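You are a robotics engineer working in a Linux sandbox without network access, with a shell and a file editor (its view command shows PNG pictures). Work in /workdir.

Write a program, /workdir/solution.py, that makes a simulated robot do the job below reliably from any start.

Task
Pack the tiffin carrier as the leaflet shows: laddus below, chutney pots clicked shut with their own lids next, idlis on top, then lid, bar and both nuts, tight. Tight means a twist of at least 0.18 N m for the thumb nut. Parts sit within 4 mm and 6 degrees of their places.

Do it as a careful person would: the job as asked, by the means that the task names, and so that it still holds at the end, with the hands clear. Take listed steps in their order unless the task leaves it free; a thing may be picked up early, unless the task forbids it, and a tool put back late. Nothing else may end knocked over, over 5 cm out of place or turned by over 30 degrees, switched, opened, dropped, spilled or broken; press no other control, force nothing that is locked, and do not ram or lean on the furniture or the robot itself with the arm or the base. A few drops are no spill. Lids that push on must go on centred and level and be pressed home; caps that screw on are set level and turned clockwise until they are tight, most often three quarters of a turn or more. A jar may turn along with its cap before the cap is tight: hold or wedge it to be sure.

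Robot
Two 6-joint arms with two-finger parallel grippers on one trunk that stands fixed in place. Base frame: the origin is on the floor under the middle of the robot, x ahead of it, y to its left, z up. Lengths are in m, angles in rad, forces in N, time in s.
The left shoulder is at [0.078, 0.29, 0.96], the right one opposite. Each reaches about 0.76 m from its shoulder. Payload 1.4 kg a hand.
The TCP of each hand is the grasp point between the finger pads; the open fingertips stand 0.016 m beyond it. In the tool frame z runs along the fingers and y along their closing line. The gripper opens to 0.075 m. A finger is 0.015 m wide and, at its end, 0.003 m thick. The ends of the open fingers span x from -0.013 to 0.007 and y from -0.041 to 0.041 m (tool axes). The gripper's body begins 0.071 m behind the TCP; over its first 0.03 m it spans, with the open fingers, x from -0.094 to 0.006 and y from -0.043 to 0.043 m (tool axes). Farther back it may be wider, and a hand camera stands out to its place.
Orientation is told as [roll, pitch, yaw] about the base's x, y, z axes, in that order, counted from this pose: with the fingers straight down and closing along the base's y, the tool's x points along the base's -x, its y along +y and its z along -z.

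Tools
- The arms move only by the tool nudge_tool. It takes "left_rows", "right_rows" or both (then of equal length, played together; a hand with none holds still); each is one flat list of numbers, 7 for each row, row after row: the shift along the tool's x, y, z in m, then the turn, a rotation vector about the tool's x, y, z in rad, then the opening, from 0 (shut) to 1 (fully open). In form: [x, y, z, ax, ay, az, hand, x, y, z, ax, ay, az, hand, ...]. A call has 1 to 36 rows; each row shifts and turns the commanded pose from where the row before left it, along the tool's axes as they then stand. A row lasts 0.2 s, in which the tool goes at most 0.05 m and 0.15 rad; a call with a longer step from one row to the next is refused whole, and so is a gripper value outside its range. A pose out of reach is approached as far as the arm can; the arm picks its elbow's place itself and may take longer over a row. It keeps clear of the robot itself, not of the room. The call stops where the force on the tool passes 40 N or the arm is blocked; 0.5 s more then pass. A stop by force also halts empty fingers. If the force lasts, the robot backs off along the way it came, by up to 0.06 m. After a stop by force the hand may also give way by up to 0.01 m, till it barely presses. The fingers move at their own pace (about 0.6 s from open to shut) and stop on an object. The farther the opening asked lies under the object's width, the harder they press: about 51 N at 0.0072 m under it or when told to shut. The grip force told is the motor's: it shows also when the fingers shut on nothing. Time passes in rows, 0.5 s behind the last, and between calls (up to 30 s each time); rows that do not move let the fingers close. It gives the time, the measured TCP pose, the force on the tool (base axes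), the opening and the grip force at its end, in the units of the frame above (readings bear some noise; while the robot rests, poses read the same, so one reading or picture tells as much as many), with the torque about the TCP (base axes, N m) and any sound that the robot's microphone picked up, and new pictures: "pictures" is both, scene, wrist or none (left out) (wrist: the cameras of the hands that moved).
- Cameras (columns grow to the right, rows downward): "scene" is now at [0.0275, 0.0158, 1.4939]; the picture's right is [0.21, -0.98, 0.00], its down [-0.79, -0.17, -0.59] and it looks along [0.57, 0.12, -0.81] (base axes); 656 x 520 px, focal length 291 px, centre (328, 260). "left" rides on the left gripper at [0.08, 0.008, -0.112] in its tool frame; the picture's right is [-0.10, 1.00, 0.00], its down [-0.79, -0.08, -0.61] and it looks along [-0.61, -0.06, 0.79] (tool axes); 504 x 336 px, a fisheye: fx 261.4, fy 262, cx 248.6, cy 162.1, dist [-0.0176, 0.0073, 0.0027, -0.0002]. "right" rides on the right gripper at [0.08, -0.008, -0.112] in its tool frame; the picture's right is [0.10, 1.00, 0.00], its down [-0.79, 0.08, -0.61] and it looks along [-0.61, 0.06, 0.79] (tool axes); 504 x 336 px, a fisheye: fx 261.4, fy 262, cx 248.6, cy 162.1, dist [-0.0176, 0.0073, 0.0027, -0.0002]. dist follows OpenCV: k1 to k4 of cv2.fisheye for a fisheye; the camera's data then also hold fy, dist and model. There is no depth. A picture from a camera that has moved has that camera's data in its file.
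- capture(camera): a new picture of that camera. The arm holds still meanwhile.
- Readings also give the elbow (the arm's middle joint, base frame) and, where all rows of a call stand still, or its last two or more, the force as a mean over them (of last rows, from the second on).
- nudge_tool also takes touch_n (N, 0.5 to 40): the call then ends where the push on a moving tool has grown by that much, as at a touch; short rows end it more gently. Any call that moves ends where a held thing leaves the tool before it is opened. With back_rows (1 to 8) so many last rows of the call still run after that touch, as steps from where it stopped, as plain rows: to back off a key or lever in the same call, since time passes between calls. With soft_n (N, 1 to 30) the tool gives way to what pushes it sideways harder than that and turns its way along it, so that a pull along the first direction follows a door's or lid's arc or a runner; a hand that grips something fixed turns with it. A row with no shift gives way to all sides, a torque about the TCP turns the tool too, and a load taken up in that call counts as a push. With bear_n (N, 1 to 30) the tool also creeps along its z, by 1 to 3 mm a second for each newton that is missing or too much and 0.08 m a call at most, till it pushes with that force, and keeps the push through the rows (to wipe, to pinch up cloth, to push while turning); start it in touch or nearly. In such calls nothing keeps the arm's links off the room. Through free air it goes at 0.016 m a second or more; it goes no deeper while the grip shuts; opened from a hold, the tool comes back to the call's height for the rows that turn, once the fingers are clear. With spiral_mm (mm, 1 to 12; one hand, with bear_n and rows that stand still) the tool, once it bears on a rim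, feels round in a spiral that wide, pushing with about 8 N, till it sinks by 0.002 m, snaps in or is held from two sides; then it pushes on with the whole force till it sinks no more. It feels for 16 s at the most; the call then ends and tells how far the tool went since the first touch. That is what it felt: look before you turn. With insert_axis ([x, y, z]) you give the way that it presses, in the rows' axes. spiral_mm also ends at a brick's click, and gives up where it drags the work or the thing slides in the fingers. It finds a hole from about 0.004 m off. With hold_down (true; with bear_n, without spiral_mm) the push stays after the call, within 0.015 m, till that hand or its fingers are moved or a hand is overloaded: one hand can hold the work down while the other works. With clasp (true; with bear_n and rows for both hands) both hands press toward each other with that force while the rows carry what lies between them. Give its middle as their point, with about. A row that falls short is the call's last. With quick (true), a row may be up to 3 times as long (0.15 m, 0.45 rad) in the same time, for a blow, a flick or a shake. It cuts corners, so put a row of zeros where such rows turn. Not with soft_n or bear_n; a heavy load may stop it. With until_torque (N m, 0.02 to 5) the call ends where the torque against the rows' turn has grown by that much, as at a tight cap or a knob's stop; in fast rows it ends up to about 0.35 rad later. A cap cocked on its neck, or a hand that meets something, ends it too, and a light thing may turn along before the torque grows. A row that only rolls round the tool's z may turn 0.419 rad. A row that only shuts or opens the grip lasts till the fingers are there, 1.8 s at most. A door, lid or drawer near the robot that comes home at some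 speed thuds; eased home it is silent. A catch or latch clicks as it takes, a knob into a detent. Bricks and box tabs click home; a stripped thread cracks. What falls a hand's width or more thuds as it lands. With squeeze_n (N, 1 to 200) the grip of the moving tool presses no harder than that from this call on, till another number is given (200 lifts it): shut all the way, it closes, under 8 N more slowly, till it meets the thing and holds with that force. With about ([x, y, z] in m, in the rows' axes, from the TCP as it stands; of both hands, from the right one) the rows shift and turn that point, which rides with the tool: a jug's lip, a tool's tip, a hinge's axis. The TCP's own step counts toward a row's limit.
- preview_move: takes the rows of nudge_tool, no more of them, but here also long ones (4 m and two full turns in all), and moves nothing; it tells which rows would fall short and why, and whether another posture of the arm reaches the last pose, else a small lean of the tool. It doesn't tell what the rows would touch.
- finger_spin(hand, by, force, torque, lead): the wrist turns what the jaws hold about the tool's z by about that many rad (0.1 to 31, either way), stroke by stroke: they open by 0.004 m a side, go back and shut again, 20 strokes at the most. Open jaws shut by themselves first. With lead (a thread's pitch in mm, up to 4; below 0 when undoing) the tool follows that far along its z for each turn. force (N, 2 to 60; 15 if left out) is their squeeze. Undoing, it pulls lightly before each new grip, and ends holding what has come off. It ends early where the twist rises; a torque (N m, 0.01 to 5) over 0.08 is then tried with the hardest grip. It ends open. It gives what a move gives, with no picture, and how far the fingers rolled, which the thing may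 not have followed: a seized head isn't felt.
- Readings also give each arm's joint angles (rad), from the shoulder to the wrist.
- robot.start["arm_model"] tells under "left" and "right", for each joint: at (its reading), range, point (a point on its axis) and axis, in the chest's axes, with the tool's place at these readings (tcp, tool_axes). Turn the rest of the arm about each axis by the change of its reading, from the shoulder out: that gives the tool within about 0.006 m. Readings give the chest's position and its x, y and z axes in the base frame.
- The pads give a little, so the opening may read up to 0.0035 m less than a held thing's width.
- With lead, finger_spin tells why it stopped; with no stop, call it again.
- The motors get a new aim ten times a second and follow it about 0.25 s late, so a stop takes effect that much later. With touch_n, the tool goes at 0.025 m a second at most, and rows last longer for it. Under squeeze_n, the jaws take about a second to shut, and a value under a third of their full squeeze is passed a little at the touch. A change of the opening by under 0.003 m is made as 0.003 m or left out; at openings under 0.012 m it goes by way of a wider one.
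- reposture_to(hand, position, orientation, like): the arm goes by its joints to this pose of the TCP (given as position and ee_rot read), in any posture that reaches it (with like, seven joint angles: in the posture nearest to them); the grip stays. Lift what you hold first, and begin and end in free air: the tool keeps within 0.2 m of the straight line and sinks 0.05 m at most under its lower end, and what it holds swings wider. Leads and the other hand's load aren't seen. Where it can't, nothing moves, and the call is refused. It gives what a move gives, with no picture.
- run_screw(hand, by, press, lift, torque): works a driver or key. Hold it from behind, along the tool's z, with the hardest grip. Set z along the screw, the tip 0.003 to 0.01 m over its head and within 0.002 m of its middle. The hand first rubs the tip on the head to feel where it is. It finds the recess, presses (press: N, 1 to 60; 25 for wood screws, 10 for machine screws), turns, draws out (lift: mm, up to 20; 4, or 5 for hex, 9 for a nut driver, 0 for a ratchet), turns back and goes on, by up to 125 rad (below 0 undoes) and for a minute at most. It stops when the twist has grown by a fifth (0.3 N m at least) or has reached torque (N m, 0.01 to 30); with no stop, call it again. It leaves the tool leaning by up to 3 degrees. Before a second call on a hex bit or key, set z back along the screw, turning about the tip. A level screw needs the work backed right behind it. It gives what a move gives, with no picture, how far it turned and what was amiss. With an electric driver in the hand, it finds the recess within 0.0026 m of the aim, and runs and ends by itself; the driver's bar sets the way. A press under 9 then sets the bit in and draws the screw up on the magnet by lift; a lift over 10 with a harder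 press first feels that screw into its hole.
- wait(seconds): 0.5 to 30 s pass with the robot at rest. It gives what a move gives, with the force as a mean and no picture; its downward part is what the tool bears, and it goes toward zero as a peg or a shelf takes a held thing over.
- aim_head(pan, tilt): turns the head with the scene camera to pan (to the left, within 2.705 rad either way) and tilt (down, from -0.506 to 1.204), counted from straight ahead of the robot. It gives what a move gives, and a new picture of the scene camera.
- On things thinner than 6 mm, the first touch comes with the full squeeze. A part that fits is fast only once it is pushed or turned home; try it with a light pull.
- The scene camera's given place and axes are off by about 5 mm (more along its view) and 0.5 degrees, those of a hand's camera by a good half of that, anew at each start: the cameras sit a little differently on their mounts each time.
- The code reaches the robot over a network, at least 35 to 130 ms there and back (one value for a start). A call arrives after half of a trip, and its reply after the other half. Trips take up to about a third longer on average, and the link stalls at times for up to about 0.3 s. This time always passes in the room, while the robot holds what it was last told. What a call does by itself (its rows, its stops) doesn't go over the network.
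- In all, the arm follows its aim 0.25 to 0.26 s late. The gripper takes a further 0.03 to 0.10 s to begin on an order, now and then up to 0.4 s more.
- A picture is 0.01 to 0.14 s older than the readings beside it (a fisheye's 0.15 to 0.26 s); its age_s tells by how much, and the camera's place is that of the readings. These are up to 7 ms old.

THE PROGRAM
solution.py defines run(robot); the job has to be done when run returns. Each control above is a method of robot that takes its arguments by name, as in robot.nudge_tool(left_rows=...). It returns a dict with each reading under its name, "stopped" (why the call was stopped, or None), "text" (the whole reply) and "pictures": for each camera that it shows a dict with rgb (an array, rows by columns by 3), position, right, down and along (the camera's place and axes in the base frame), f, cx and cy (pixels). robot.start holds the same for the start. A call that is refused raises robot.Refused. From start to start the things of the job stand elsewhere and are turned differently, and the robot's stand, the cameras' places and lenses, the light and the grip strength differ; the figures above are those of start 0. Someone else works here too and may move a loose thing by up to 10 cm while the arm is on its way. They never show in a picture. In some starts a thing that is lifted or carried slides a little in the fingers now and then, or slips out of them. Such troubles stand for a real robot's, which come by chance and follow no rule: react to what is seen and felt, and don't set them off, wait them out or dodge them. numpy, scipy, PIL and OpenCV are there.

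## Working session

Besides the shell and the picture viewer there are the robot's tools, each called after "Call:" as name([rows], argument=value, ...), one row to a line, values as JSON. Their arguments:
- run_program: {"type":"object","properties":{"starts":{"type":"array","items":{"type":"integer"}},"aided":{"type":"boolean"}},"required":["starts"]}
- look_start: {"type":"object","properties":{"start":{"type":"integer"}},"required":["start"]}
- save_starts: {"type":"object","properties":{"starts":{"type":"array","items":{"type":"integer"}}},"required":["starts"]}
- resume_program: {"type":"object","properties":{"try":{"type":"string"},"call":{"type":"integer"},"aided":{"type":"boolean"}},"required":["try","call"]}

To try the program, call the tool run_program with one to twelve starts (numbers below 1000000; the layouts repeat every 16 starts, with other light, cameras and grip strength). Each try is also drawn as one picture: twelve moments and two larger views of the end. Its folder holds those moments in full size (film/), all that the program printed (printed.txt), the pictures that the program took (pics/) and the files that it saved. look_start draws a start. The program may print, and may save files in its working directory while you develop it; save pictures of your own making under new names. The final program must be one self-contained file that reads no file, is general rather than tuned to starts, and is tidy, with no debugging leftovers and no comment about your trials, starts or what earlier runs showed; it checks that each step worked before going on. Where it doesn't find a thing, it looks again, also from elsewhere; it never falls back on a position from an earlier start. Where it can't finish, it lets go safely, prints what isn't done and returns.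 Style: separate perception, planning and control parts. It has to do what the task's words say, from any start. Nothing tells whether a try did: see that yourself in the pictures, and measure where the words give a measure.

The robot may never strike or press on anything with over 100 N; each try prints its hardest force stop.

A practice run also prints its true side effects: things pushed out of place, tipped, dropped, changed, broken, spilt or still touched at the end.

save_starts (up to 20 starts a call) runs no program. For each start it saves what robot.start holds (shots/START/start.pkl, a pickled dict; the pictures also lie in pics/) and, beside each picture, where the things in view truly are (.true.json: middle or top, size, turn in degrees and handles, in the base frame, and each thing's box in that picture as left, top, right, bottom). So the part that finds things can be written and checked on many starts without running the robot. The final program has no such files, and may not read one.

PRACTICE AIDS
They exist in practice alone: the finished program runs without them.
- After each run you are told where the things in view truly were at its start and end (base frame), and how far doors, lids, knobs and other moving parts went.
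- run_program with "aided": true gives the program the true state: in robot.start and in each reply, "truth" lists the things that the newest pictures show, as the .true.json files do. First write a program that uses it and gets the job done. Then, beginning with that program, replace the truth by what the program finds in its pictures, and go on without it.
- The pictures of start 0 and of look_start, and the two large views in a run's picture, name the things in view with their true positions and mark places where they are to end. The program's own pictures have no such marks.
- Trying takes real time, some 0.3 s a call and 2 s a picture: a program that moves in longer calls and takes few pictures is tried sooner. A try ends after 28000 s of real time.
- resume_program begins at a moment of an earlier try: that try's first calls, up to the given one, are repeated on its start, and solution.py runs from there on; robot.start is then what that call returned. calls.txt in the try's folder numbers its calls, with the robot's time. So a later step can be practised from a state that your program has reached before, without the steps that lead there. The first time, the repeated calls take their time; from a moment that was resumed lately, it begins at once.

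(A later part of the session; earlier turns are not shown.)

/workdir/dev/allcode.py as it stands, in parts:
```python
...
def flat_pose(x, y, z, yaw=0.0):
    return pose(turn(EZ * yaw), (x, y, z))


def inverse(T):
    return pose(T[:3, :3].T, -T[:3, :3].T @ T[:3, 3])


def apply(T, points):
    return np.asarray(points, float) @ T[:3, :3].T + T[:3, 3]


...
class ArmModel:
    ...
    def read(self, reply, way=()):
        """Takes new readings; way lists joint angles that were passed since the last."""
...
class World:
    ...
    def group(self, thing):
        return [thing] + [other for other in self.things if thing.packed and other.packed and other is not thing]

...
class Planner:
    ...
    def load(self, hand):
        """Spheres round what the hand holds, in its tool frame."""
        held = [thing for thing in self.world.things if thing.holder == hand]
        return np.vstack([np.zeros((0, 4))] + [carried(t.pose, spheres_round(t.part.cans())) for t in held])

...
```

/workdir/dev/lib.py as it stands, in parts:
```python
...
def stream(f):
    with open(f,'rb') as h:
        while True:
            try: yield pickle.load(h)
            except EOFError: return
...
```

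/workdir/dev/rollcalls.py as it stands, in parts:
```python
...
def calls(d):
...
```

```bash
cd /workdir && cat dev/rock.py dev/foodstat.py dev/rollcalls.py | cut -c1-260; python3 - <<'E'
import pickle,sys
sys.path.insert(0,'dev')
f=open('runs/034_start32/calls.pkl','rb'); last=None
while True:
    try: n,name,kw,r=pickle.load(f)
    except EOFError: break
    T=r.get('truth')
    if not T: continue
    L=[(round(x['centre'][0]*1e3,1),round(x['centre'][1]*1e3,1),x['tilt']) for x in T if x['name']=='laddu']
    if n<800: print(n,name,round(r['clock'],1),L,[ (x['name'][:6],x['tilt']) for x in T if x['name'] in('divided tin','pot tin','tiffin lid','carrying bar','tiffin frame')])
E
```

```text
# mean laddu drift (world axes, mm) per phase of the nut work
exec(open('/workdir/dev/lib.py').read())
import re
for d in sorted(glob.glob('/workdir/runs/%s*'%sys.argv[1])):
    log=open(d+'/log.txt').read()
    steps=[(int(m.group(1)),int(m.group(2))) for m in re.finditer(r'\[(\d+)\] STEP (\d+)',log)]
    end=[int(m.group(1)) for m in re.finditer(r'\[(\d+)\] CHECKPOINT 26',log)] or [1e9]
    spins={int(m.group(1)):np.array(m.group(2).split(),float) for m in re.finditer(r'\[(\d+)\]   spin -[\d.]+ of -2[\d.]+ err \[([^\]]*)\]',log)}
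    last={}; acc={}; errs={}; F=None; tilt={}
    for n,name,kw,r in stream(d+'/calls.pkl'):
        if n>end[0]: break
        st=max([s for k,s in steps if k<n],default=0); hand=list(kw)[0][0] if name=='nudge_tool' else None
        if n in spins: errs.setdefault((st,hand),[]).append(spins[n])
        T=r.get('truth')
        if not T: continue
        f=[x for x in T if x['name']=='tiffin frame']
        if not f: continue
        F=flat_pose(*f[0]['centre'][:2],.74,np.radians(f[0]['yaw'])); tilt[st]=max(tilt.get(st,0),f[0]['tilt'])
        for x in T:
            if x['name']=='laddu':
                p=apply(inverse(F),x['centre'])
                if np.hypot(*p[:2])<.05 and p[2]<.0335:
                    key=tuple(np.sign(p[:2]))
                    if key in last and st>=10: acc[max(st,21)]=acc.get(max(st,21),0)+(F[:3,:3]@(p-last[key]))[:2]*1e3/4
                    last[key]=p
    if F is not None: print(d[-11:],'F',np.round(F[:2,3]*1e3),' '.join('%d:(%.1f,%.1f)t%d'%(k,*v,tilt[k] if k in tilt else 0) for k,v in acc.items()),'|',' '.join('%d%s%d(%.1f,%.1f,%.1f)'%(*k,len(v),*np.mean(v,0)) for k,v in errs.items() if len(v)>2))
# food offsets in their tin (world axes, mm): true and believed after each one's step, after all four, at the end
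exec(open('/workdir/dev/lib.py').read())
import re
A=.0226; rows=[]
def true_offsets(T):
    f=[x for x in T if x['name']=='tiffin frame']; out={}
    if not f: return out
    f=f[0]
    for kind,z0,z1 in (('laddu',.745,.752),('idli',.835,.842)):
        tin=[x for x in T if x['name']=='divided tin' and z0<x['foot_top_z'][0]<z1 and np.hypot(*np.subtract(x['centre'],f['centre'])[:2])<.01]
        if not tin: continue
        F=flat_pose(*tin[0]['centre'][:2],tin[0]['foot_top_z'][0],np.radians(f['yaw']+wrap(tin[0]['yaw']-f['yaw'],180)))
        for x in T:
            p=apply(inverse(F),x['centre'])
            if x['name']==kind and np.hypot(*p[:2])<.05 and p[2]<.0245:
                s=np.sign(p[:2]); out[kind,*np.sign(F[:2,:2]@s+[1e-9,0]).astype(int)*0+s.astype(int)]=(F[:2,:2]@(p[:2]-s*A)*1e3,x['tilt'],F[:2,:2]@s)
    return out
for d in sorted(sum((glob.glob('/workdir/runs/%s*'%r) for r in sys.argv[1:]),[])):
    cks={}
    for f in sorted(glob.glob(d+'/ck_*.pkl')):
        n,_,tag,job=pickle.load(open(f,'rb')); cks[n]=tag,job
    now={}; rec={}
    for n,name,kw,r in stream(d+'/calls.pkl'):
        now.update(true_offsets(r.get('truth') or []))
        if n in cks:
            tag,job=cks[n]
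            for kind,K,i in (('laddu',Laddu,0),('idli',Idli,2)):
                for t in job.world.all(K):
                    if t.done:
                        tin=job.stack[i]; p=apply(inverse(tin.pose),t.pose[:3,3]); R=tin.pose[:2,:2]; s=np.sign(p[:2]); est=R@(p[:2]-s*A)*1e3
                        key=[k for k,v in now.items() if k[0]==kind and v[2]@(R@s)>1.5]
                        if key: rec.setdefault(key[0],{})[tag]=(now[key[0]][0],est,now[key[0]][1])
    for k,v in rec.items():
        first=min(v); four=9 if k[0]=='laddu' else 19
        if 26 in v: rows.append((d[-11:],k[0],first,v[first],v[four],v[21],v[25],v[26]))
pickle.dump(rows,open('/tmp/food.pkl','wb'))
for kind in ('laddu','idli'):
    R=[r for r in rows if r[1]==kind]
    for i,nm in ((3,'own'),(4,'four'),(5,'bar'),(6,'run down'),(7,'end')):
        t=np.array([r[i][0] for r in R]); e=np.array([r[i][1] for r in R]); n=np.linalg.norm(t,axis=1)
        print(kind,nm,len(R),'true mean',t.mean(0),'sd',t.std(0),'>3: %d >4: %d'%((n>3).sum(),(n>4).sum()),'tilt>6: %d'%sum(r[i][2]>6 for r in R),*(('est-true mean',(e-t).mean(0),'sd',(e-t).std(0)) if i<5 else ()))
runs={}
for r in rows: runs.setdefault(r[0],[]).append(r)
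for k,v in runs.items(): print(k,' '.join('%s%.1f/%.1f/%.1f'%(r[1][0],*(np.linalg.norm(r[i][0]) for i in (3,4,7))) for r in v),'BAD' if max(np.linalg.norm(r[7][0]) for r in v)>4 else '')
# per call: laddu motion (mean, world axes), with what the call was
exec(open('/workdir/dev/lib.py').read())
import re
def calls(d):
    log=open(d+'/log.txt').read()
    steps=[(int(m.group(1)),int(m.group(2))) for m in re.finditer(r'\[(\d+)\] STEP (\d+)',log)]
    end=([int(m.group(1)) for m in re.finditer(r'\[(\d+)\] CHECKPOINT 26',log)] or [1e9])[0]
    last=None; op={'left':1,'right':1}
    for n,name,kw,r in stream(d+'/calls.pkl'):
        if n>end: break
        st=max([s for k,s in steps if k<n],default=0); kind=name[:4]; hand='-'
        if name=='nudge_tool':
            key=[k for k in kw if k.endswith('_rows')][0]; hand=key[:-5]; rows=np.reshape(kw[key],(-1,7)); o=rows[-1,6]
            kind='spin' if 'until_torque' in kw else 'pinch' if o==0 and op[hand]>0 else 'open' if o>0 and op[hand]==0 else ('wind' if len(rows)==2 else 'relax' if len(rows)==1 else 'move')+('S' if o==0 else '')
            op[hand]=o
        T=r.get('truth') or []; f=[x for x in T if x['name']=='tiffin frame']
        L=sorted([x for x in T if x['name']=='laddu'],key=lambda x:x['centre'][:2])
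        if not f or len(L)<4 or st<10: 
            if T and st>=10: last=None if len(L)<4 else last
            continue
        P=np.mean([x['centre'][:2] for x in L],0); cur=(P,np.array(f[0]['centre'][:2]),f[0]['yaw'],np.mean([x['tilt'] for x in L]),n)
        if last is not None and last[4]>=n-1: yield dict(n=n,st=st,kind=kind,hand=hand[0],d=(cur[0]-last[0])*1e3,df=(cur[1]-last[1])*1e3,dyaw=cur[2]-last[2],dt=cur[3]-last[3],tilt=f[0]['tilt'],r=r,kw=kw,stopped=r.get('stopped'),f=f[0])
        last=cur
if __name__=='__main__':
    acc={}
    for d in sorted(sum((glob.glob('/workdir/runs/%s*'%r) for r in sys.argv[1:]),[])):
        for c in calls(d):
            acc.setdefault((min(max(c['st'],21),26) if c['st'] not in (23,25) else c['st']-1,c['kind']+('!' if c['stopped'] else '')),[]).append(c['dt'])
    for k,v in sorted(acc.items()):
        v=np.array(v); print(k,len(v),'sum dtilt %.0f'%v.sum(),'abs %.0f'%np.abs(v).sum(),'>=2: %d'%(np.abs(v)>=2).sum())
705 reposture_to 1504.6 [(443.0, 102.0, 10), (407.0, 136.0, 2), (410.0, 70.0, 1), (377.0, 102.0, 2)] [('tiffin', 0), ('divide', 0), ('pot ti', 0), ('divide', 0), ('tiffin', 1), ('carryi', 1)]
706 nudge_tool 1505.4 [(443.0, 102.0, 10), (407.0, 136.0, 2), (410.0, 70.0, 1), (377.0, 102.0, 1)] [('tiffin', 0), ('divide', 0), ('pot ti', 0), ('divide', 0), ('tiffin', 1), ('carryi', 1)]
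707 nudge_tool 1507.2 [(443.0, 102.0, 10), (407.0, 136.0, 3), (410.0, 70.0, 1), (377.0, 102.0, 2)] [('tiffin', 0), ('divide', 0), ('pot ti', 0), ('divide', 0), ('tiffin', 1), ('carryi', 1)]
708 nudge_tool 1510.0 [(443.0, 102.0, 10), (407.0, 136.0, 3), (410.0, 70.0, 1), (377.0, 102.0, 2)] [('tiffin', 0), ('divide', 0), ('pot ti', 0), ('divide', 0), ('tiffin', 1), ('carryi', 1)]
709 nudge_tool 1515.4 [(443.0, 102.0, 10), (407.0, 136.0, 3), (410.0, 70.0, 1), (377.0, 102.0, 2)] [('tiffin', 0), ('divide', 0), ('pot ti', 0), ('divide', 0), ('tiffin', 1), ('carryi', 1)]
710 nudge_tool 1521.3 [(443.0, 102.0, 10), (407.0, 136.0, 3), (410.0, 70.0, 1), (377.0, 102.0, 2)] [('tiffin', 0), ('divide', 0), ('pot ti', 0), ('divide', 0), ('tiffin', 1), ('carryi', 1)]
711 nudge_tool 1522.3 [(443.0, 102.0, 10), (407.0, 136.0, 3), (410.0, 70.0, 1), (377.0, 102.0, 2)] [('tiffin', 0), ('divide', 0), ('pot ti', 0), ('divide', 0), ('tiffin', 1), ('carryi', 1)]Traceback (most recent call last):
  File "<stdin>", line 10, in <module>
KeyError: 'clock'
```

```bash
cd /workdir && python3 - <<'E'
import pickle,sys
sys.path.insert(0,'dev')
f=open('runs/034_start32/calls.pkl','rb'); last=None; clk=0
while True:
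    try: n,name,kw,r=pickle.load(f)
    except EOFError: break
    T=r.get('truth'); clk=r.get('clock',clk)
    if not T: continue
    L=[(round(x['centre'][0]*1e3,1),round(x['centre'][1]*1e3,1),x['tilt']) for x in T if x['name']=='laddu']
    s=str(L)+str([ (x['tilt']) for x in T if x['name'] in('divided tin','pot tin','tiffin lid','carrying bar','tiffin frame')])
    if s!=last and n<880: print(n,name[:5],[k[:5] for k in kw][:3],round(clk,1),s)
    last=s
print(T[0])
E
```

```text
705 repos ['hand', 'posit', 'orien'] 1504.6 [(443.0, 102.0, 10), (407.0, 136.0, 2), (410.0, 70.0, 1), (377.0, 102.0, 2)][0, 0, 0, 0, 1, 1]
706 nudge ['left_'] 1505.4 [(443.0, 102.0, 10), (407.0, 136.0, 2), (410.0, 70.0, 1), (377.0, 102.0, 1)][0, 0, 0, 0, 1, 1]
707 nudge ['left_'] 1507.2 [(443.0, 102.0, 10), (407.0, 136.0, 3), (410.0, 70.0, 1), (377.0, 102.0, 2)][0, 0, 0, 0, 1, 1]
732 nudge ['right'] 1555.3 [(443.0, 102.0, 10), (407.0, 136.0, 3), (410.0, 71.0, 1), (377.0, 102.0, 2)][0, 0, 0, 0, 1, 1]
734 nudge ['right'] 1559.4 [(443.0, 102.0, 9), (407.0, 136.0, 3), (410.0, 71.0, 0), (377.0, 102.0, 1)][0, 0, 0, 0, 1, 1]
737 nudge ['right'] 1565.5 [(443.0, 102.0, 9), (407.0, 136.0, 3), (410.0, 71.0, 0), (377.0, 103.0, 1)][0, 0, 0, 0, 1, 1]
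738 captu ['camer'] 1565.5 [(443.0, 102.0, 9), (407.0, 136.0, 3), (410.0, 71.0, 1), (377.0, 103.0, 1)][0, 0, 0, 0, 1, 1]
739 nudge ['right'] 1566.6 [(442.0, 102.0, 8), (407.0, 136.0, 3), (410.0, 71.0, 1), (377.0, 103.0, 0)][0, 0, 0, 0, 1, 1]
746 captu ['camer'] 1584.7 [(442.0, 102.0, 8), (377.0, 103.0, 0)][0, 0, 0, 0, 1, 1]
752 nudge ['left_'] 1594.2 [(442.0, 103.0, 7), (377.0, 103.0, 1)][0, 0, 0, 0, 1, 1]
754 nudge ['left_'] 1597.4 [(442.0, 103.0, 6), (377.0, 103.0, 2)][0, 0, 0, 0, 1, 1]
755 nudge ['left_'] 1599.2 [(442.0, 103.0, 5), (377.0, 103.0, 2)][0, 0, 0, 0, 1, 1]
756 nudge ['left_'] 1600.8 [(442.0, 103.0, 5), (377.0, 104.0, 3)][0, 0, 0, 0, 1, 1]
758 nudge ['left_'] 1603.4 [(442.0, 103.0, 4), (377.0, 104.0, 3)][0, 0, 0, 0, 1, 1]
759 nudge ['left_'] 1609.5 [(442.0, 104.0, 4), (377.0, 104.0, 4)][0, 0, 0, 0, 1, 1]
766 nudge ['left_'] 1619.1 [(442.0, 104.0, 3), (377.0, 104.0, 5)][0, 0, 0, 0, 1, 1]
768 nudge ['left_'] 1622.3 [(441.0, 104.0, 3), (376.0, 104.0, 6)][0, 0, 0, 0, 1, 1]
770 nudge ['left_'] 1624.8 [(441.0, 104.0, 3), (376.0, 105.0, 6)][0, 0, 0, 0, 1, 1]
771 nudge ['left_'] 1626.5 [(441.0, 105.0, 3), (376.0, 105.0, 7)][0, 0, 0, 0, 1, 1]
777 nudge ['left_'] 1643.3 [(441.0, 105.0, 5), (376.0, 105.0, 9)][0, 0, 0, 0, 1, 1]
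784 nudge ['left_'] 1656.7 [(441.0, 105.0, 5), (376.0, 106.0, 10)][0, 0, 0, 0, 1, 1]
785 nudge ['left_'] 1662.5 [(440.0, 106.0, 7), (376.0, 106.0, 11)][0, 0, 0, 0, 1, 1]
786 nudge ['left_'] 1663.5 [(440.0, 106.0, 7), (376.0, 106.0, 12)][0, 0, 0, 0, 1, 1]
787 nudge ['left_'] 1664.5 [(440.0, 106.0, 8), (376.0, 106.0, 12)][0, 0, 0, 0, 1, 1]
795 nudge ['left_'] 1682.9 [(440.0, 107.0, 9), (375.0, 107.0, 14)][0, 0, 0, 0, 1, 1]
796 nudge ['left_'] 1683.9 [(440.0, 107.0, 10), (375.0, 107.0, 14)][0, 0, 0, 0, 1, 1]
803 nudge ['left_'] 1701.3 [(440.0, 107.0, 12), (375.0, 107.0, 16)][0, 0, 0, 0, 1, 1]
811 nudge ['left_'] 1720.0 [(439.0, 108.0, 13), (375.0, 108.0, 17)][0, 0, 0, 0, 1, 1]
818 nudge ['left_'] 1732.4 [(439.0, 108.0, 14), (375.0, 108.0, 17)][0, 0, 0, 0, 1, 1]
819 nudge ['left_'] 1738.3 [(439.0, 108.0, 14), (375.0, 108.0, 18)][0, 0, 0, 0, 1, 1]
820 nudge ['left_'] 1739.2 [(439.0, 108.0, 15), (375.0, 108.0, 18)][0, 0, 0, 0, 1, 1]
821 nudge ['left_'] 1740.4 [(439.0, 108.0, 15), (375.0, 108.0, 19)][0, 0, 0, 0, 1, 1]
828 nudge ['left_'] 1757.0 [(439.0, 109.0, 15), (375.0, 108.0, 19)][0, 0, 0, 0, 1, 1]
829 nudge ['left_'] 1758.0 [(439.0, 109.0, 16), (375.0, 108.0, 19)][0, 0, 0, 0, 1, 1]
830 nudge ['left_'] 1759.2 [(439.0, 109.0, 16), (375.0, 108.0, 20)][0, 0, 0, 0, 1, 1]
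835 nudge ['left_'] 1769.4 [(439.0, 109.0, 16), (375.0, 109.0, 20)][0, 0, 0, 0, 1, 1]
836 nudge ['left_'] 1770.3 [(439.0, 109.0, 17), (375.0, 109.0, 20)][0, 0, 0, 0, 1, 1]
837 nudge ['left_'] 1771.5 [(439.0, 109.0, 17), (375.0, 109.0, 21)][0, 0, 0, 0, 1, 1]
843 nudge ['left_'] 1782.7 [(439.0, 109.0, 18), (375.0, 109.0, 21)][0, 0, 0, 0, 1, 1]
849 nudge ['left_'] 1791.6 [(439.0, 109.0, 18), (375.0, 109.0, 22)][0, 0, 0, 0, 1, 1]
850 nudge ['left_'] 1795.2 [(439.0, 110.0, 18), (375.0, 109.0, 22)][0, 0, 0, 0, 1, 1]
864 nudge ['right', 'squee'] 1824.6 [(439.0, 110.0, 19), (375.0, 108.0, 18)][0, 0, 0, 0, 1, 1]
865 nudge ['right'] 1826.0 [(439.0, 110.0, 19), (375.0, 108.0, 19)][0, 0, 0, 0, 1, 1]
866 nudge ['right'] 1827.4 [(440.0, 110.0, 19), (375.0, 108.0, 19)][0, 0, 0, 0, 1, 1]
872 nudge ['right'] 1837.5 [(440.0, 110.0, 20), (375.0, 108.0, 20)][0, 0, 0, 0, 1, 1]
873 nudge ['right'] 1838.3 [(440.0, 110.0, 20), (375.0, 108.0, 21)][0, 0, 0, 0, 1, 1]
{'name': 'tiffin frame', 'centre': [0.408, 0.103, 0.831], 'size': [0.158, 0.12, 0.181], 'yaw': -43.0, 'tilt': 0, 'foot_top_z': [0.74, 0.922]}
```

```bash
cd /workdir && cat > dev/lidtilt.py <<'E'
# per step: lid/bar tilt, nut heights, laddu mean drift
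exec(open('/workdir/dev/lib.py').read())
import re
for d in sorted(sum((glob.glob('/workdir/runs/%s*'%r) for r in sys.argv[1:]),[])):
    log=open(d+'/log.txt').read()
    cks={int(m.group(1)):int(m.group(2)) for m in re.finditer(r'\[(\d+)\] CHECKPOINT (\d+)',log)}
    st={}; last={}; acc=np.zeros(2); out=[]
    for n,name,kw,r in stream(d+'/calls.pkl'):
        T=r.get('truth') or []
        f=[x for x in T if x['name']=='tiffin frame']
        if f:
            F=flat_pose(*f[0]['centre'][:2],.74,np.radians(f[0]['yaw']))
            for x in T:
                p=apply(inverse(F),x['centre'])
                if np.hypot(*p[:2])>.09: continue
                if x['name'] in('tiffin lid','carrying bar'): st[x['name'][-3:]]=x['tilt']
                if x['name']=='thumb nut': st['n' if x['centre'][1]>f[0]['centre'][1] else 'f']=round((x['foot_top_z'][1]-.74)*1e3-180)
                if x['name']=='laddu' and p[2]<.0335:
                    key=tuple(np.sign(p[:2]))
                    if key in last: acc+=(F[:3,:3]@(p-last[key]))[:2]*1e3/4
                    last[key]=p
        if n in cks:
            if cks[n]>=21: out.append('%d: l%s b%s L%s R%s (%4.1f,%4.1f)'%(cks[n],st.get('lid'),st.get('bar'),st.get('n','-'),st.get('f','-'),*acc))
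            acc=np.zeros(2)
    print(d[-11:],'%4d'%f[0]['yaw'] if f else '    ',' | '.join(out))
E
python3 dev/lidtilt.py 031 032
```

```text
031_start19  126 21: l0 b0 L- R- ( 0.0, 0.0) | 22: l0 b0 L- R- ( 0.0, 0.0) | 23: l0 b0 L- R- (-0.8,-0.0) | 24: l0 b0 L- R- ( 0.0, 0.0) | 25: l0 b0 L- R- ( 0.0,-0.5) | 26: l0 b0 L- R- ( 0.6,-0.2)
031_start20  -52 21: l0 b0 L- R- ( 0.0, 0.2) | 22: l0 b0 L- R- (-0.3, 0.0) | 23: l0 b0 L- R- ( 0.0,-0.3) | 24: l0 b0 L- R- ( 0.0, 1.0) | 25: l0 b0 L- R- ( 0.3,-0.8) | 26: l0 b0 L- R- ( 0.8, 0.2)
031_start33  -32 21: l0 b0 L- R- ( 0.0, 0.0) | 22: l0 b0 L- R- ( 0.3, 0.0) | 23: l0 b0 L- R- (-0.0, 0.5) | 24: l0 b1 L- R- ( 0.0, 0.0) | 25: l0 b0 L- R- ( 1.0, 0.0) | 26: l0 b0 L- R- (-0.0, 0.0)
031_start34  -48 21: l0 b0 L- R- ( 0.0, 0.0) | 22: l0 b0 L- R- ( 0.3, 0.8) | 23: l0 b0 L- R- ( 0.5,-0.7) | 24: l1 b1 L- R- (-0.5,-0.0) | 25: l0 b0 L- R- (-1.2, 1.0) | 26: l0 b0 L- R- (-0.3, 0.5)
031_start36  123 21: l0 b0 L- R- ( 0.0, 0.0) | 22: l0 b0 L- R- ( 0.0, 0.0) | 23: l0 b0 L- R- ( 0.5, 0.0) | 24: l0 b1 L- R- ( 0.5, 0.2) | 25: l0 b0 L- R- (-1.0, 1.3) | 26: l0 b0 L- R- (-0.8, 0.0)
031_start38  -58 21: l0 b0 L- R- ( 0.0, 0.0) | 22: l0 b0 L- R- ( 0.1, 0.3) | 23: l0 b0 L- R- ( 0.2,-0.0) | 24: l1 b1 L- R- (-0.5, 0.5) | 25: l0 b0 L- R- (-0.7, 1.0) | 26: l0 b0 L- R- (-0.7, 0.0)
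031_start40  -41 21: l0 b0 L- R- ( 0.0, 0.0) | 22: l0 b0 L- R- (-3.0,-0.4) | 23: l0 b0 L- R- (-0.2,-0.3) | 24: l0 b0 L- R- ( 0.0, 0.0) | 25: l1 b0 L- R- (-0.7,-0.5) | 26: l0 b0 L- R- (-2.0,-0.2)
031_start43  143 21: l0 b0 L- R- ( 0.0, 0.0) | 22: l0 b0 L- R- ( 0.3, 1.0) | 23: l0 b0 L- R- (-0.5,-0.3) | 24: l0 b0 L- R- (-0.3,-0.0) | 25: l0 b0 L- R- (-0.8,-0.0) | 26: l0 b0 L- R- (-0.5, 0.3)
031_start45  -36 21: l0 b0 L- R- (-0.3, 0.3) | 22: l0 b0 L- R- (-0.0,-0.3) | 23: l0 b0 L- R- (-0.2, 0.5) | 24: l0 b0 L- R- (-0.2,-0.0) | 25: l0 b0 L- R- ( 0.0, 0.0) | 26: l0 b0 L- R- ( 0.1, 0.2)
031_start48  -45 21: l0 b0 L- R- ( 0.0, 0.0) | 22: l1 b2 L- R- (-0.3,-0.7) | 23: l0 b0 L- R- ( 0.9, 7.8) | 24: l0 b0 L- R- (-0.2, 0.2) | 25: l0 b0 L- R- (-0.0,-1.0) | 26: l0 b0 L- R- (-0.5, 0.8)
031_start56  -45 21: l0 b0 L- R- ( 0.0, 0.0) | 22: l0 b0 L- R- ( 0.0, 0.0) | 23: l0 b0 L- R- ( 0.0, 0.0) | 24: l0 b1 L- R- ( 0.0, 0.0) | 25: l0 b0 L- R- ( 0.8,-0.2) | 26: l0 b0 L- R- ( 0.3, 0.0)
031_start61  -37 21: l0 b0 L- R- ( 0.0, 0.0) | 22: l0 b0 L- R- ( 0.0,-0.3) | 23: l0 b0 L- R- ( 1.0, 0.5) | 24: l0 b0 L- R- ( 0.0, 0.0) | 25: l0 b0 L- R- (-0.2,-0.0) | 26: l0 b0 L- R- (-2.4,-0.0)
032_start10  -58 21: l0 b0 L- R- ( 0.0, 0.0) | 22: l0 b0 L- R- (-0.0,-0.0) | 23: l0 b0 L- R- (-0.0,-0.8) | 24: l0 b0 L- R- ( 0.0, 1.0) | 25: l0 b0 L- R- ( 0.0, 0.0) | 26: l0 b0 L- R- ( 0.0,-0.3)
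032_start12  -54 21: l0 b0 L- R- ( 0.0, 0.0) | 22: l0 b0 L- R- ( 0.0, 1.0) | 23: l0 b0 L- R- (-0.2, 0.0) | 24: l0 b0 L- R- (-0.3,-0.0) | 25: l0 b0 L- R- (-0.5, 0.7) | 26: l0 b0 L- R- (-2.3, 1.9)
032_start14  -58 21: l0 b0 L- R- ( 0.0, 0.0) | 22: l0 b0 L- R- ( 0.0, 1.0) | 23: l0 b0 L- R- ( 1.0, 0.0) | 24: l1 b1 L- R- (-0.5, 0.0) | 25: l0 b0 L- R- (-1.5, 1.0) | 26: l0 b0 L- R- (-0.0,-0.8)
032_start15  -35 21: l0 b0 L- R- ( 0.0, 0.0) | 22: l0 b0 L- R- ( 0.8,-0.0) | 23: l0 b0 L- R- (-1.5,-0.0) | 24: l0 b1 L- R- ( 0.2, 0.0) | 25: l0 b0 L- R- ( 1.5,-1.5) | 26: l0 b0 L- R- ( 0.5, 0.3)
032_start21  118 21: l0 b0 L- R- ( 0.0, 0.0) | 22: l0 b0 L- R- ( 0.0, 0.0) | 23: l0 b0 L- R- (-0.1,-0.0) | 24: l0 b0 L- R- ( 0.0, 0.0) | 25: l0 b0 L- R- ( 0.0,-0.3) | 26: l0 b0 L- R- ( 0.7, 0.3)
032_start23  -56 21: l0 b0 L- R- ( 0.0, 0.0) | 22: l0 b0 L- R- (-0.8,-0.2) | 23: l0 b0 L- R- ( 0.0, 0.0) | 24: l0 b0 L- R- ( 0.0, 0.0) | 25: l0 b0 L- R- ( 0.2,-0.0) | 26: l0 b0 L- R- ( 1.3, 0.9)
032_start32  -51 21: l0 b0 L- R- ( 0.0, 0.0) | 22: l1 b1 L- R- (-0.2,-0.8) | 23: l0 b0 L- R- (-2.0, 7.5) | 24: l0 b0 L- R- ( 0.0, 0.0) | 25: l0 b0 L- R- ( 0.0, 0.0) | 26: l0 b0 L- R- (-2.9,-0.0)
032_start41  -36 
032_start42  -47 21: l0 b0 L- R- ( 0.0, 0.0) | 22: l0 b0 L- R- ( 0.5, 0.0) | 23: l0 b0 L- R- (-0.0, 0.7) | 24: l0 b0 L- R- ( 0.2, 0.0) | 25: l0 b0 L- R- ( 0.0,-0.3) | 26: l0 b0 L- R- ( 1.0,-0.0)
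032_start44  -62 21: l0 b0 L- R- ( 0.0, 0.0) | 22: l0 b0 L- R- ( 0.5, 0.7) | 23: l0 b0 L- R- (-0.5, 0.0) | 24: l1 b1 L- R- ( 0.0, 0.0) | 25: l0 b0 L- R- (-2.2, 1.5) | 26: l0 b0 L- R- ( 0.2, 0.2)
032_start46  -46 21: l0 b0 L- R- ( 0.0, 0.0) | 22: l0 b0 L- R- ( 0.0, 0.0) | 23: l0 b0 L- R- ( 0.7,-0.3) | 24: l1 b1 L- R- (-0.5,-0.2) | 25: l0 b0 L- R- (-2.0, 2.0) | 26: l0 b0 L- R- (-0.0, 0.7)
032_start47  -35 21: l0 b0 L- R- ( 0.0, 0.0) | 22: l0 b0 L- R- ( 0.8,-0.0) | 23: l0 b0 L- R- (-0.0,-0.2) | 24: l0 b0 L- R- ( 0.0, 0.2) | 25: l0 b0 L- R- ( 0.0, 0.0) | 26: l0 b0 L- R- ( 1.3,-0.8)
```

```bash
cd /workdir && cat src/c_parts.py | sed -n 1,330p
```

```text
# =====================================================================================
# The parts. Each has its origin in the middle of its underside and its x along the
# line of the rods. An outline is a list of edges: points, directions along the edge,
# outward directions, and the shade in which the part stands out from what lies behind.
# Its bulk is a list of upright cans: x, y, inner radius, outer radius, bottom, top.
# =====================================================================================

TABLE_Z = 0.74
TRAY_HALF_X, TRAY_HALF_Y, TRAY_RIM, TRAY_FLOOR = 0.160, 0.155, 0.0146, 0.004
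ROD_X, ROD_R, TIP_R, ROD_TOP, THREAD_START = 0.0685, 0.0029, 0.0027, 0.181, 0.161
PLATE_R, PLATE_H, LUG_X, LUG_Y = 0.0603, 0.0088, 0.079, 0.012
TIN_R, TIN_H, TIN_WALL, TIN_FLOOR, DIVIDER_H = 0.0586, 0.0477, 0.002, 0.006, 0.017
EAR_R, HOLE_R, EAR_H, TIN_EAR_Z, LID_EAR_Z = 0.0088, 0.0035, 0.003, 0.044, 0.0063
LID_R, LID_EDGE, KNOB_R, KNOB_TOP = 0.0587, 0.0041, 0.0169, 0.0185
LADDU_R, LADDU_CUP = 0.0168, 0.002
IDLI_R, IDLI_H = 0.0192, 0.023
POT_R, POT_FOOT, POT_H, SEAT_X, SEAT_R, SEAT_H = 0.0214, 0.0209, 0.0267, 0.027, 0.024, 0.009
CAP_R, CAP_H, CAP_SKIRT = 0.0247, 0.0096, 0.004
BAR_X, BAR_Y, BAR_TOP, BAR_HOLE_R = 0.0788, 0.0104, 0.0145, 0.0036
HANDLE_X, HANDLE_R, HANDLE_Z = 0.021, 0.007, 0.048
NUT_R, NUT_H, BORE_R, COLLAR_R, COLLAR_H = 0.01265, 0.018, 0.0032, 0.009, 0.0049
NUT_SLIDE, NUT_TRAVEL, PITCH = 0.008, 0.006, 0.001     # a nut slides onto its rod, then is screwed down
TIN_STEP, FOOD_RING = 0.045, 0.0323
TILTS = np.arange(0.0, 0.95, 0.1)       # how far the fingers may lean away from the arm


def ring(centre, radius, shade, count, arc=(0.0, 2 * np.pi), out=1):
    a = arc[0] + (arc[1] - arc[0]) * (np.arange(count) + 0.5) / count
    return centre + radius * heading(a), heading(a + np.pi / 2), out * heading(a), shade


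def line(a, b, out, shade, count):
    a, b = np.asarray(a, float), np.asarray(b, float)
    t = (np.arange(count)[:, None] + 0.5) / count
    return a + t * (b - a), np.tile(unit(b - a), (count, 1)), np.tile(unit(out), (count, 1)), shade


def cylinder_sides(eye, a, b, radius, shade, count):
    """The two straight edges of a cylinder's silhouette."""
    axis = unit(b - a)
    toward = eye - a - axis * ((eye - a) @ axis)
    cosine = min(radius / np.linalg.norm(toward), 1.0)
    outs = [cosine * unit(toward) + s * np.sqrt(1 - cosine ** 2) * np.cross(axis, unit(toward)) for s in (1, -1)]
    return [line(a + radius * out, b + radius * out, out, shade, count) for out in outs]


def rounded(eye, radius, height, shade, count, arc=np.pi):
    """Silhouette of a ball, or of a disc with a round edge, up to an angle either side of its top."""
    centre = EZ * height / 2
    view = unit(eye - centre)
    side = unit(np.cross(EZ + 0.001 * EX, view))
    a = arc * (2 * np.arange(count)[:, None] + 1 - count) / count
    out = np.cos(a) * np.cross(view, side) + np.sin(a) * side
    for _ in range(3):
        points = centre + (radius - height / 2) * unit(out * [1, 1, 0]) + height / 2 * out
        rays = unit(eye - points)
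        out = unit(out - rays * (out * rays).sum(1, keepdims=True))
    return points, np.cross(rays, out), out, shade


def ear_edges(z):
    edges = []
    for a in (0.0, np.pi):
        centre = ROD_X * heading(a) + EZ * z
        edges += [ring(centre, EAR_R, "shiny", 18, (a - 2.2, a + 2.2)), ring(centre, HOLE_R, "shiny", 10, out=-1)]
    return edges


def rim_edges(radius, z):
    return [ring(EZ * z, radius, "steel", 36, (a + 0.2, a + np.pi - 0.2)) for a in (0.0, np.pi)]


def pinches(c, inset, lowest=0.002):
    """Hand poses (rows of coordinates) with the pads on a point, this far from the fingers' ends."""
    T = hand_pose(c) @ pose(p=[0.4 * inset - 0.0005, 0, inset - FINGERTIP[0, 2]])
    T[:, 2, 3] += np.maximum(lowest - carried(T, np.c_[FINGERTIP, [0, 0]])[..., 2].min(1), 0)
    return T


def upright_pinches(z, inset, lowest=0.002, rolls=(0.0,)):
    return pinches(grid([0], [0], [z], rolls, -TILTS, [0]), inset, lowest)


class Part:
    name = ""
    period = None       # turn after which the part looks the same; None if it is round
    plain = 0           # how many points at the head of its outline do not tell how it is turned
    radius = 0.0
    height = 0.0
    face = 0.0          # height at which it shows as a patch of its colour
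    floor = None        # height at which a small thing would lie on it
    colour = "grey"
    weight = 0.0
    width = 0.0         # between the fingers
    squeeze = FULL_SQUEEZE
    spare = 0.014       # by how much the fingers stand wider on their way to it
    release = 0.0045    # and when they leave it
    hole = None         # height at which it first meets the rods, if it goes on them
    catch = 0.0015      # how far off a rod may be and still slip in
    sight = 0.004       # from how far above the rods' tips it is aimed
    drops = (0.0,)      # heights over its place from which it may be let go
    play = 0.004        # how far from its place it may be seen

    def __repr__(self):
        return self.name

    def turns(self):
        """The turns after which it looks the same."""
        return np.array([flat_pose(0, 0, 0, a) for a in np.arange(0, 2 * np.pi - 0.01, self.period or np.pi / 12)])

    def holds(self):
        """Poses of a hand that holds it, but for those turns."""
        raise NotImplementedError

    def fittings(self):
        """Further cans that a hand must keep off."""
        return []

    def outline(self, eye):
        raise NotImplementedError

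    def cans(self):
        return [(0, 0, 0, self.radius, 0, self.height)]


class Tray(Part):
    name, period, radius, height, colour = "tray", np.pi, TRAY_HALF_X, TRAY_RIM, "purple"

    def outline(self, eye):
        x, y, z, c = TRAY_HALF_X, TRAY_HALF_Y, TRAY_RIM, 0.025
        return ([line((s * x, c - y, z), (s * x, y - c, z), s * EX, "purple", 24) for s in (1, -1)]
                + [line((c - x, s * y, z), (x - c, s * y, z), s * EY, "purple", 24) for s in (1, -1)])

    def cans(self):
        return []


class Frame(Part):
    name, period, plain, radius, height, face = "frame", np.pi, 60, PLATE_R, PLATE_H, PLATE_H
    width, spare, release, weight = 2 * ROD_R, 0.024, 0.016, 4.6

    def fittings(self):
        return [(s * ROD_X, 0, 0, ROD_R + 0.004, 0, ROD_TOP + 0.002) for s in (1, -1)]

    def holds(self):
        """On a rod, closing about along the line of the rods, so that it cannot swing between the pads."""
        yaws = np.radians(np.r_[-120:-59:15, 60:121:15])
        return pinches(grid([ROD_X], [0], [0.145], [0], -TILTS[1::2], yaws), 0.010)

    def outline(self, eye):
        edges = [ring(EZ * PLATE_H, PLATE_R, "steel", 30, (a + 0.3, a + np.pi - 0.3)) for a in (0.0, np.pi)]
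        for s in (1, -1):
            near, end, foot = (np.array([s * x, 0, PLATE_H]) for x in (PLATE_R + 0.003, LUG_X, ROD_X))
            edges.append(line(end - 0.009 * EY, end + 0.009 * EY, s * EX, "steel", 5))
            edges += [line(near + t * LUG_Y * EY, end + t * LUG_Y * EY, t * EY, "steel", 5) for t in (1, -1)]
            thread, tip = (foot + EZ * (z - PLATE_H) for z in (THREAD_START, ROD_TOP))
            edges += cylinder_sides(eye, thread + 0.002 * EZ, tip - 0.002 * EZ, ROD_R, "steel", 8)
            edges.append(ring(tip, 0.7 * ROD_R, "steel", 3, bearing(foot - eye) + np.array([-0.6, 0.6])))
        return edges

    def cans(self):
        return ([(0, 0, 0, PLATE_R, 0, PLATE_H)]
                + [(s * ROD_X, 0, 0, r, 0, z) for s in (1, -1) for r, z in ((LUG_Y, PLATE_H), (ROD_R, ROD_TOP))])


class StackedFrame(Frame):
    """The frame under the full stack, where the tips of its rods are all that counts."""

    plain, radius = 0, ROD_R

    def outline(self, eye):
        edges = []
        for tip in grid([-ROD_X, ROD_X], [0], [ROD_TOP]):
            edges.append(ring(tip, TIP_R, "dazzling", 7, bearing(tip - eye) + np.array([-1.4, 1.4])))
            edges += cylinder_sides(eye, tip - 0.008 * EZ, tip - 0.001 * EZ, ROD_R, "shiny", 8)
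        return edges


class Tin(Part):
    name, period, plain, radius, height, face = "tin", np.pi, 72, TIN_R, TIN_H, TIN_H
    width, spare, release, weight, hole, floor = 0.004, 0.022, 0.008, 0.8, TIN_EAR_Z - EAR_H, TIN_FLOOR

    def holds(self):
        a, side, tilt = grid(np.radians(np.arange(60, 121, 10)), [1, -1], TILTS).T
        wall = (TIN_R - TIN_WALL) * heading(a) + EZ * (TIN_H - 0.014)
        return pinches(np.c_[wall, 0 * a, -tilt, a + side * np.pi / 2], 0.006)

    def outline(self, eye):
        return rim_edges(TIN_R, TIN_H) + ear_edges(TIN_EAR_Z)

    def cans(self):
        return ([(0, 0, TIN_R - TIN_WALL, TIN_R, 0, TIN_H), (0, 0, 0, TIN_R, 0, TIN_FLOOR)]
                + [(s * ROD_X, 0, HOLE_R, EAR_R, TIN_EAR_Z - EAR_H, TIN_EAR_Z) for s in (1, -1)])


class DividedTin(Tin):
    name = "divided tin"

    def fittings(self):
        return [(*xy, 0, 0.0015, 0, DIVIDER_H) for t in np.linspace(-0.054, 0.054, 28) for xy in ((t, 0), (0, t))]


class PotTin(Tin):
    name = "pot tin"


class Lid(Part):
    name, period, plain, radius, height, face = "lid", np.pi, 72, LID_R, KNOB_TOP, LID_EDGE
    width, release, weight, hole, floor = 2 * KNOB_R, 0.010, 0.5, LID_EAR_Z - EAR_H, LID_EDGE

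    def holds(self):
        return pinches(grid([0], [0], [0.013], [0], -TILTS, np.arange(12) * np.pi / 12), 0.003, 0.0085)

    def outline(self, eye):
        return rim_edges(LID_R, LID_EDGE) + ear_edges(LID_EAR_Z)

    def cans(self):
        return ([(0, 0, 0, LID_R, 0, LID_EDGE), (0, 0, 0, KNOB_R, 0, KNOB_TOP)]
                + [(s * ROD_X, 0, HOLE_R, EAR_R, LID_EAR_Z - EAR_H, LID_EAR_Z) for s in (1, -1)])


class Laddu(Part):
    name, radius, height, face, colour = "laddu", LADDU_R, 2 * LADDU_R, LADDU_R, "orange"
    width, squeeze, drops, play = 2 * LADDU_R, SOFT_SQUEEZE, (0.001, 0.004), 0.007

    def holds(self):
        return upright_pinches(LADDU_R, 0.003, rolls=(-0.1, 0.0, 0.1))

    def outline(self, eye):
        return [rounded(eye, LADDU_R, 2 * LADDU_R, "orange", 32)]

    def cans(self):
        return [(0, 0, 0, LADDU_R * r, 0, LADDU_R * (1 + h)) for r, h in ((1, 0.4), (0.85, 0.75), (0.55, 1))]


class Idli(Part):
    name, radius, height, face, colour = "idli", IDLI_R, IDLI_H, IDLI_H / 2, "white"
    width, squeeze, drops, play = 2 * IDLI_R, SOFT_SQUEEZE, (0.005, 0.008), 0.007

    def holds(self):
        return upright_pinches(IDLI_H / 2, 0.003, rolls=(-0.14, 0.0, 0.14))

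    def outline(self, eye):
        return [rounded(eye, IDLI_R, IDLI_H, "pale", 30, 2.3)]

    def cans(self):
        return [(0, 0, 0, IDLI_R, 0, 0.7 * IDLI_H), (0, 0, 0, 0.75 * IDLI_R, 0, IDLI_H)]


class Pot(Part):
    radius, height, face = POT_R, POT_H, POT_H / 2
    width, squeeze, spare = 2 * POT_R, LIGHT_SQUEEZE, 0.012

    def __init__(self, colour):
        self.name, self.colour = colour + " pot", colour

    def holds(self):
        return upright_pinches(POT_H - 0.008, 0.005)

    def outline(self, eye):
        a = bearing(eye)
        return [ring(EZ * POT_H, POT_R, self.colour, 32, (a + 1.1, a + 2 * np.pi - 1.1)),
                ring(EZ * 0.0, POT_FOOT, self.colour, 12, (a - 1.35, a + 1.35))]


class Cap(Part):
    radius, height, face = CAP_R, CAP_H, CAP_H / 2
    width, squeeze, spare = 2 * CAP_R, LIGHT_SQUEEZE, 0.011

    def __init__(self, colour):
        self.name, self.colour = colour + " pot lid", colour

    def holds(self):
        return upright_pinches(0.005, 0.003, 0.0015)

    def outline(self, eye):
        a = bearing(eye)
        return [ring(EZ * CAP_H, CAP_R, self.colour, 28, (a + 1.2, a + 2 * np.pi - 1.2)),
                ring(EZ * 0.0, CAP_R, self.colour, 18, (a - 1.3, a + 1.3))]


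class Bar(Part):
    name, period, radius, height, face = "bar", np.pi, BAR_Y, BAR_TOP, BAR_TOP
    width, release, weight, hole = 0.052, 0.010, 0.5, 0.0

    def holds(self):
        return pinches(grid([0], [0], [HANDLE_Z - 0.004], [0], -TILTS, [np.pi / 2]), 0.008)

    def outline(self, eye):
        x, y, z = BAR_X, BAR_Y, BAR_TOP
        edges = [line((-x, s * y, z), (x, s * y, z), s * EY, "steel", 24) for s in (1, -1)]
        edges += [line((s * x, -y, z), (s * x, y, z), s * EX, "steel", 8) for s in (1, -1)]
        edges += [ring(np.array([s * ROD_X, 0, z]), BAR_HOLE_R, "dark", 10) for s in (1, -1)]
        ends = [np.array([s * 0.8 * HANDLE_X, 0, HANDLE_Z]) for s in (1, -1)]
        return edges + cylinder_sides(eye, *ends, HANDLE_R, "dark", 8)

    def cans(self):
        bottom, top = HANDLE_Z - HANDLE_R, HANDLE_Z + HANDLE_R
        return ([(x, 0, 0, BAR_Y, 0, BAR_TOP) for x in np.linspace(-ROD_X, ROD_X, 9)]
                + [(x, 0, 0, HANDLE_R, bottom, top) for x in np.linspace(-0.018, 0.018, 5)])


class Nut(Part):
    name, radius, height, face, colour = "nut", NUT_R, NUT_H, NUT_H / 2, "black"
    width, release, hole, catch, sight = 2 * NUT_R, 0.012, 0.0, 0.001, 0.015

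    def holds(self):
        return pinches(grid([0], [0], [0.011], [0], [-0.4, -0.5, -0.6, -0.7], [0]), 0.003, 0.006)

    @staticmethod
    def turning_holds():
        """At these leans the wrist stays about over the nut while the hand turns round it."""
        return pinches(grid([0], [0], [0.011], [0], [-0.25, -0.35, -0.15, -0.5, -0.6, -0.7, -0.8], [0]), 0.003, 0.006)

    def outline(self, eye):
        a, across = bearing(eye), np.linspace(-0.9, 0.9, 18) * NUT_R
        depths = [np.sqrt(np.maximum(r ** 2 - across ** 2, 0)) for r in (NUT_R, COLLAR_R)]
        collar = (depths[1] > 0.003) & (depths[0] - depths[1] < COLLAR_H * np.hypot(*eye[:2]) / eye[2])
        r, z = np.where(collar, [[COLLAR_R], [0.0]], [[NUT_R], [COLLAR_H]])[..., None]
        out = heading(a + np.arcsin(across / r[:, 0]))
        return [ring(EZ * NUT_H, NUT_R, "steel", 18, (a + 1.9, a + 2 * np.pi - 1.9)),
                ring(EZ * NUT_H, BORE_R, "dark", 10),
                (r * out + z * EZ, np.cross(EZ, out), out, "dark")]

    def cans(self):
        return [(0, 0, 0, COLLAR_R, 0, COLLAR_H), (0, 0, 0, NUT_R, COLLAR_H, NUT_H)]
```

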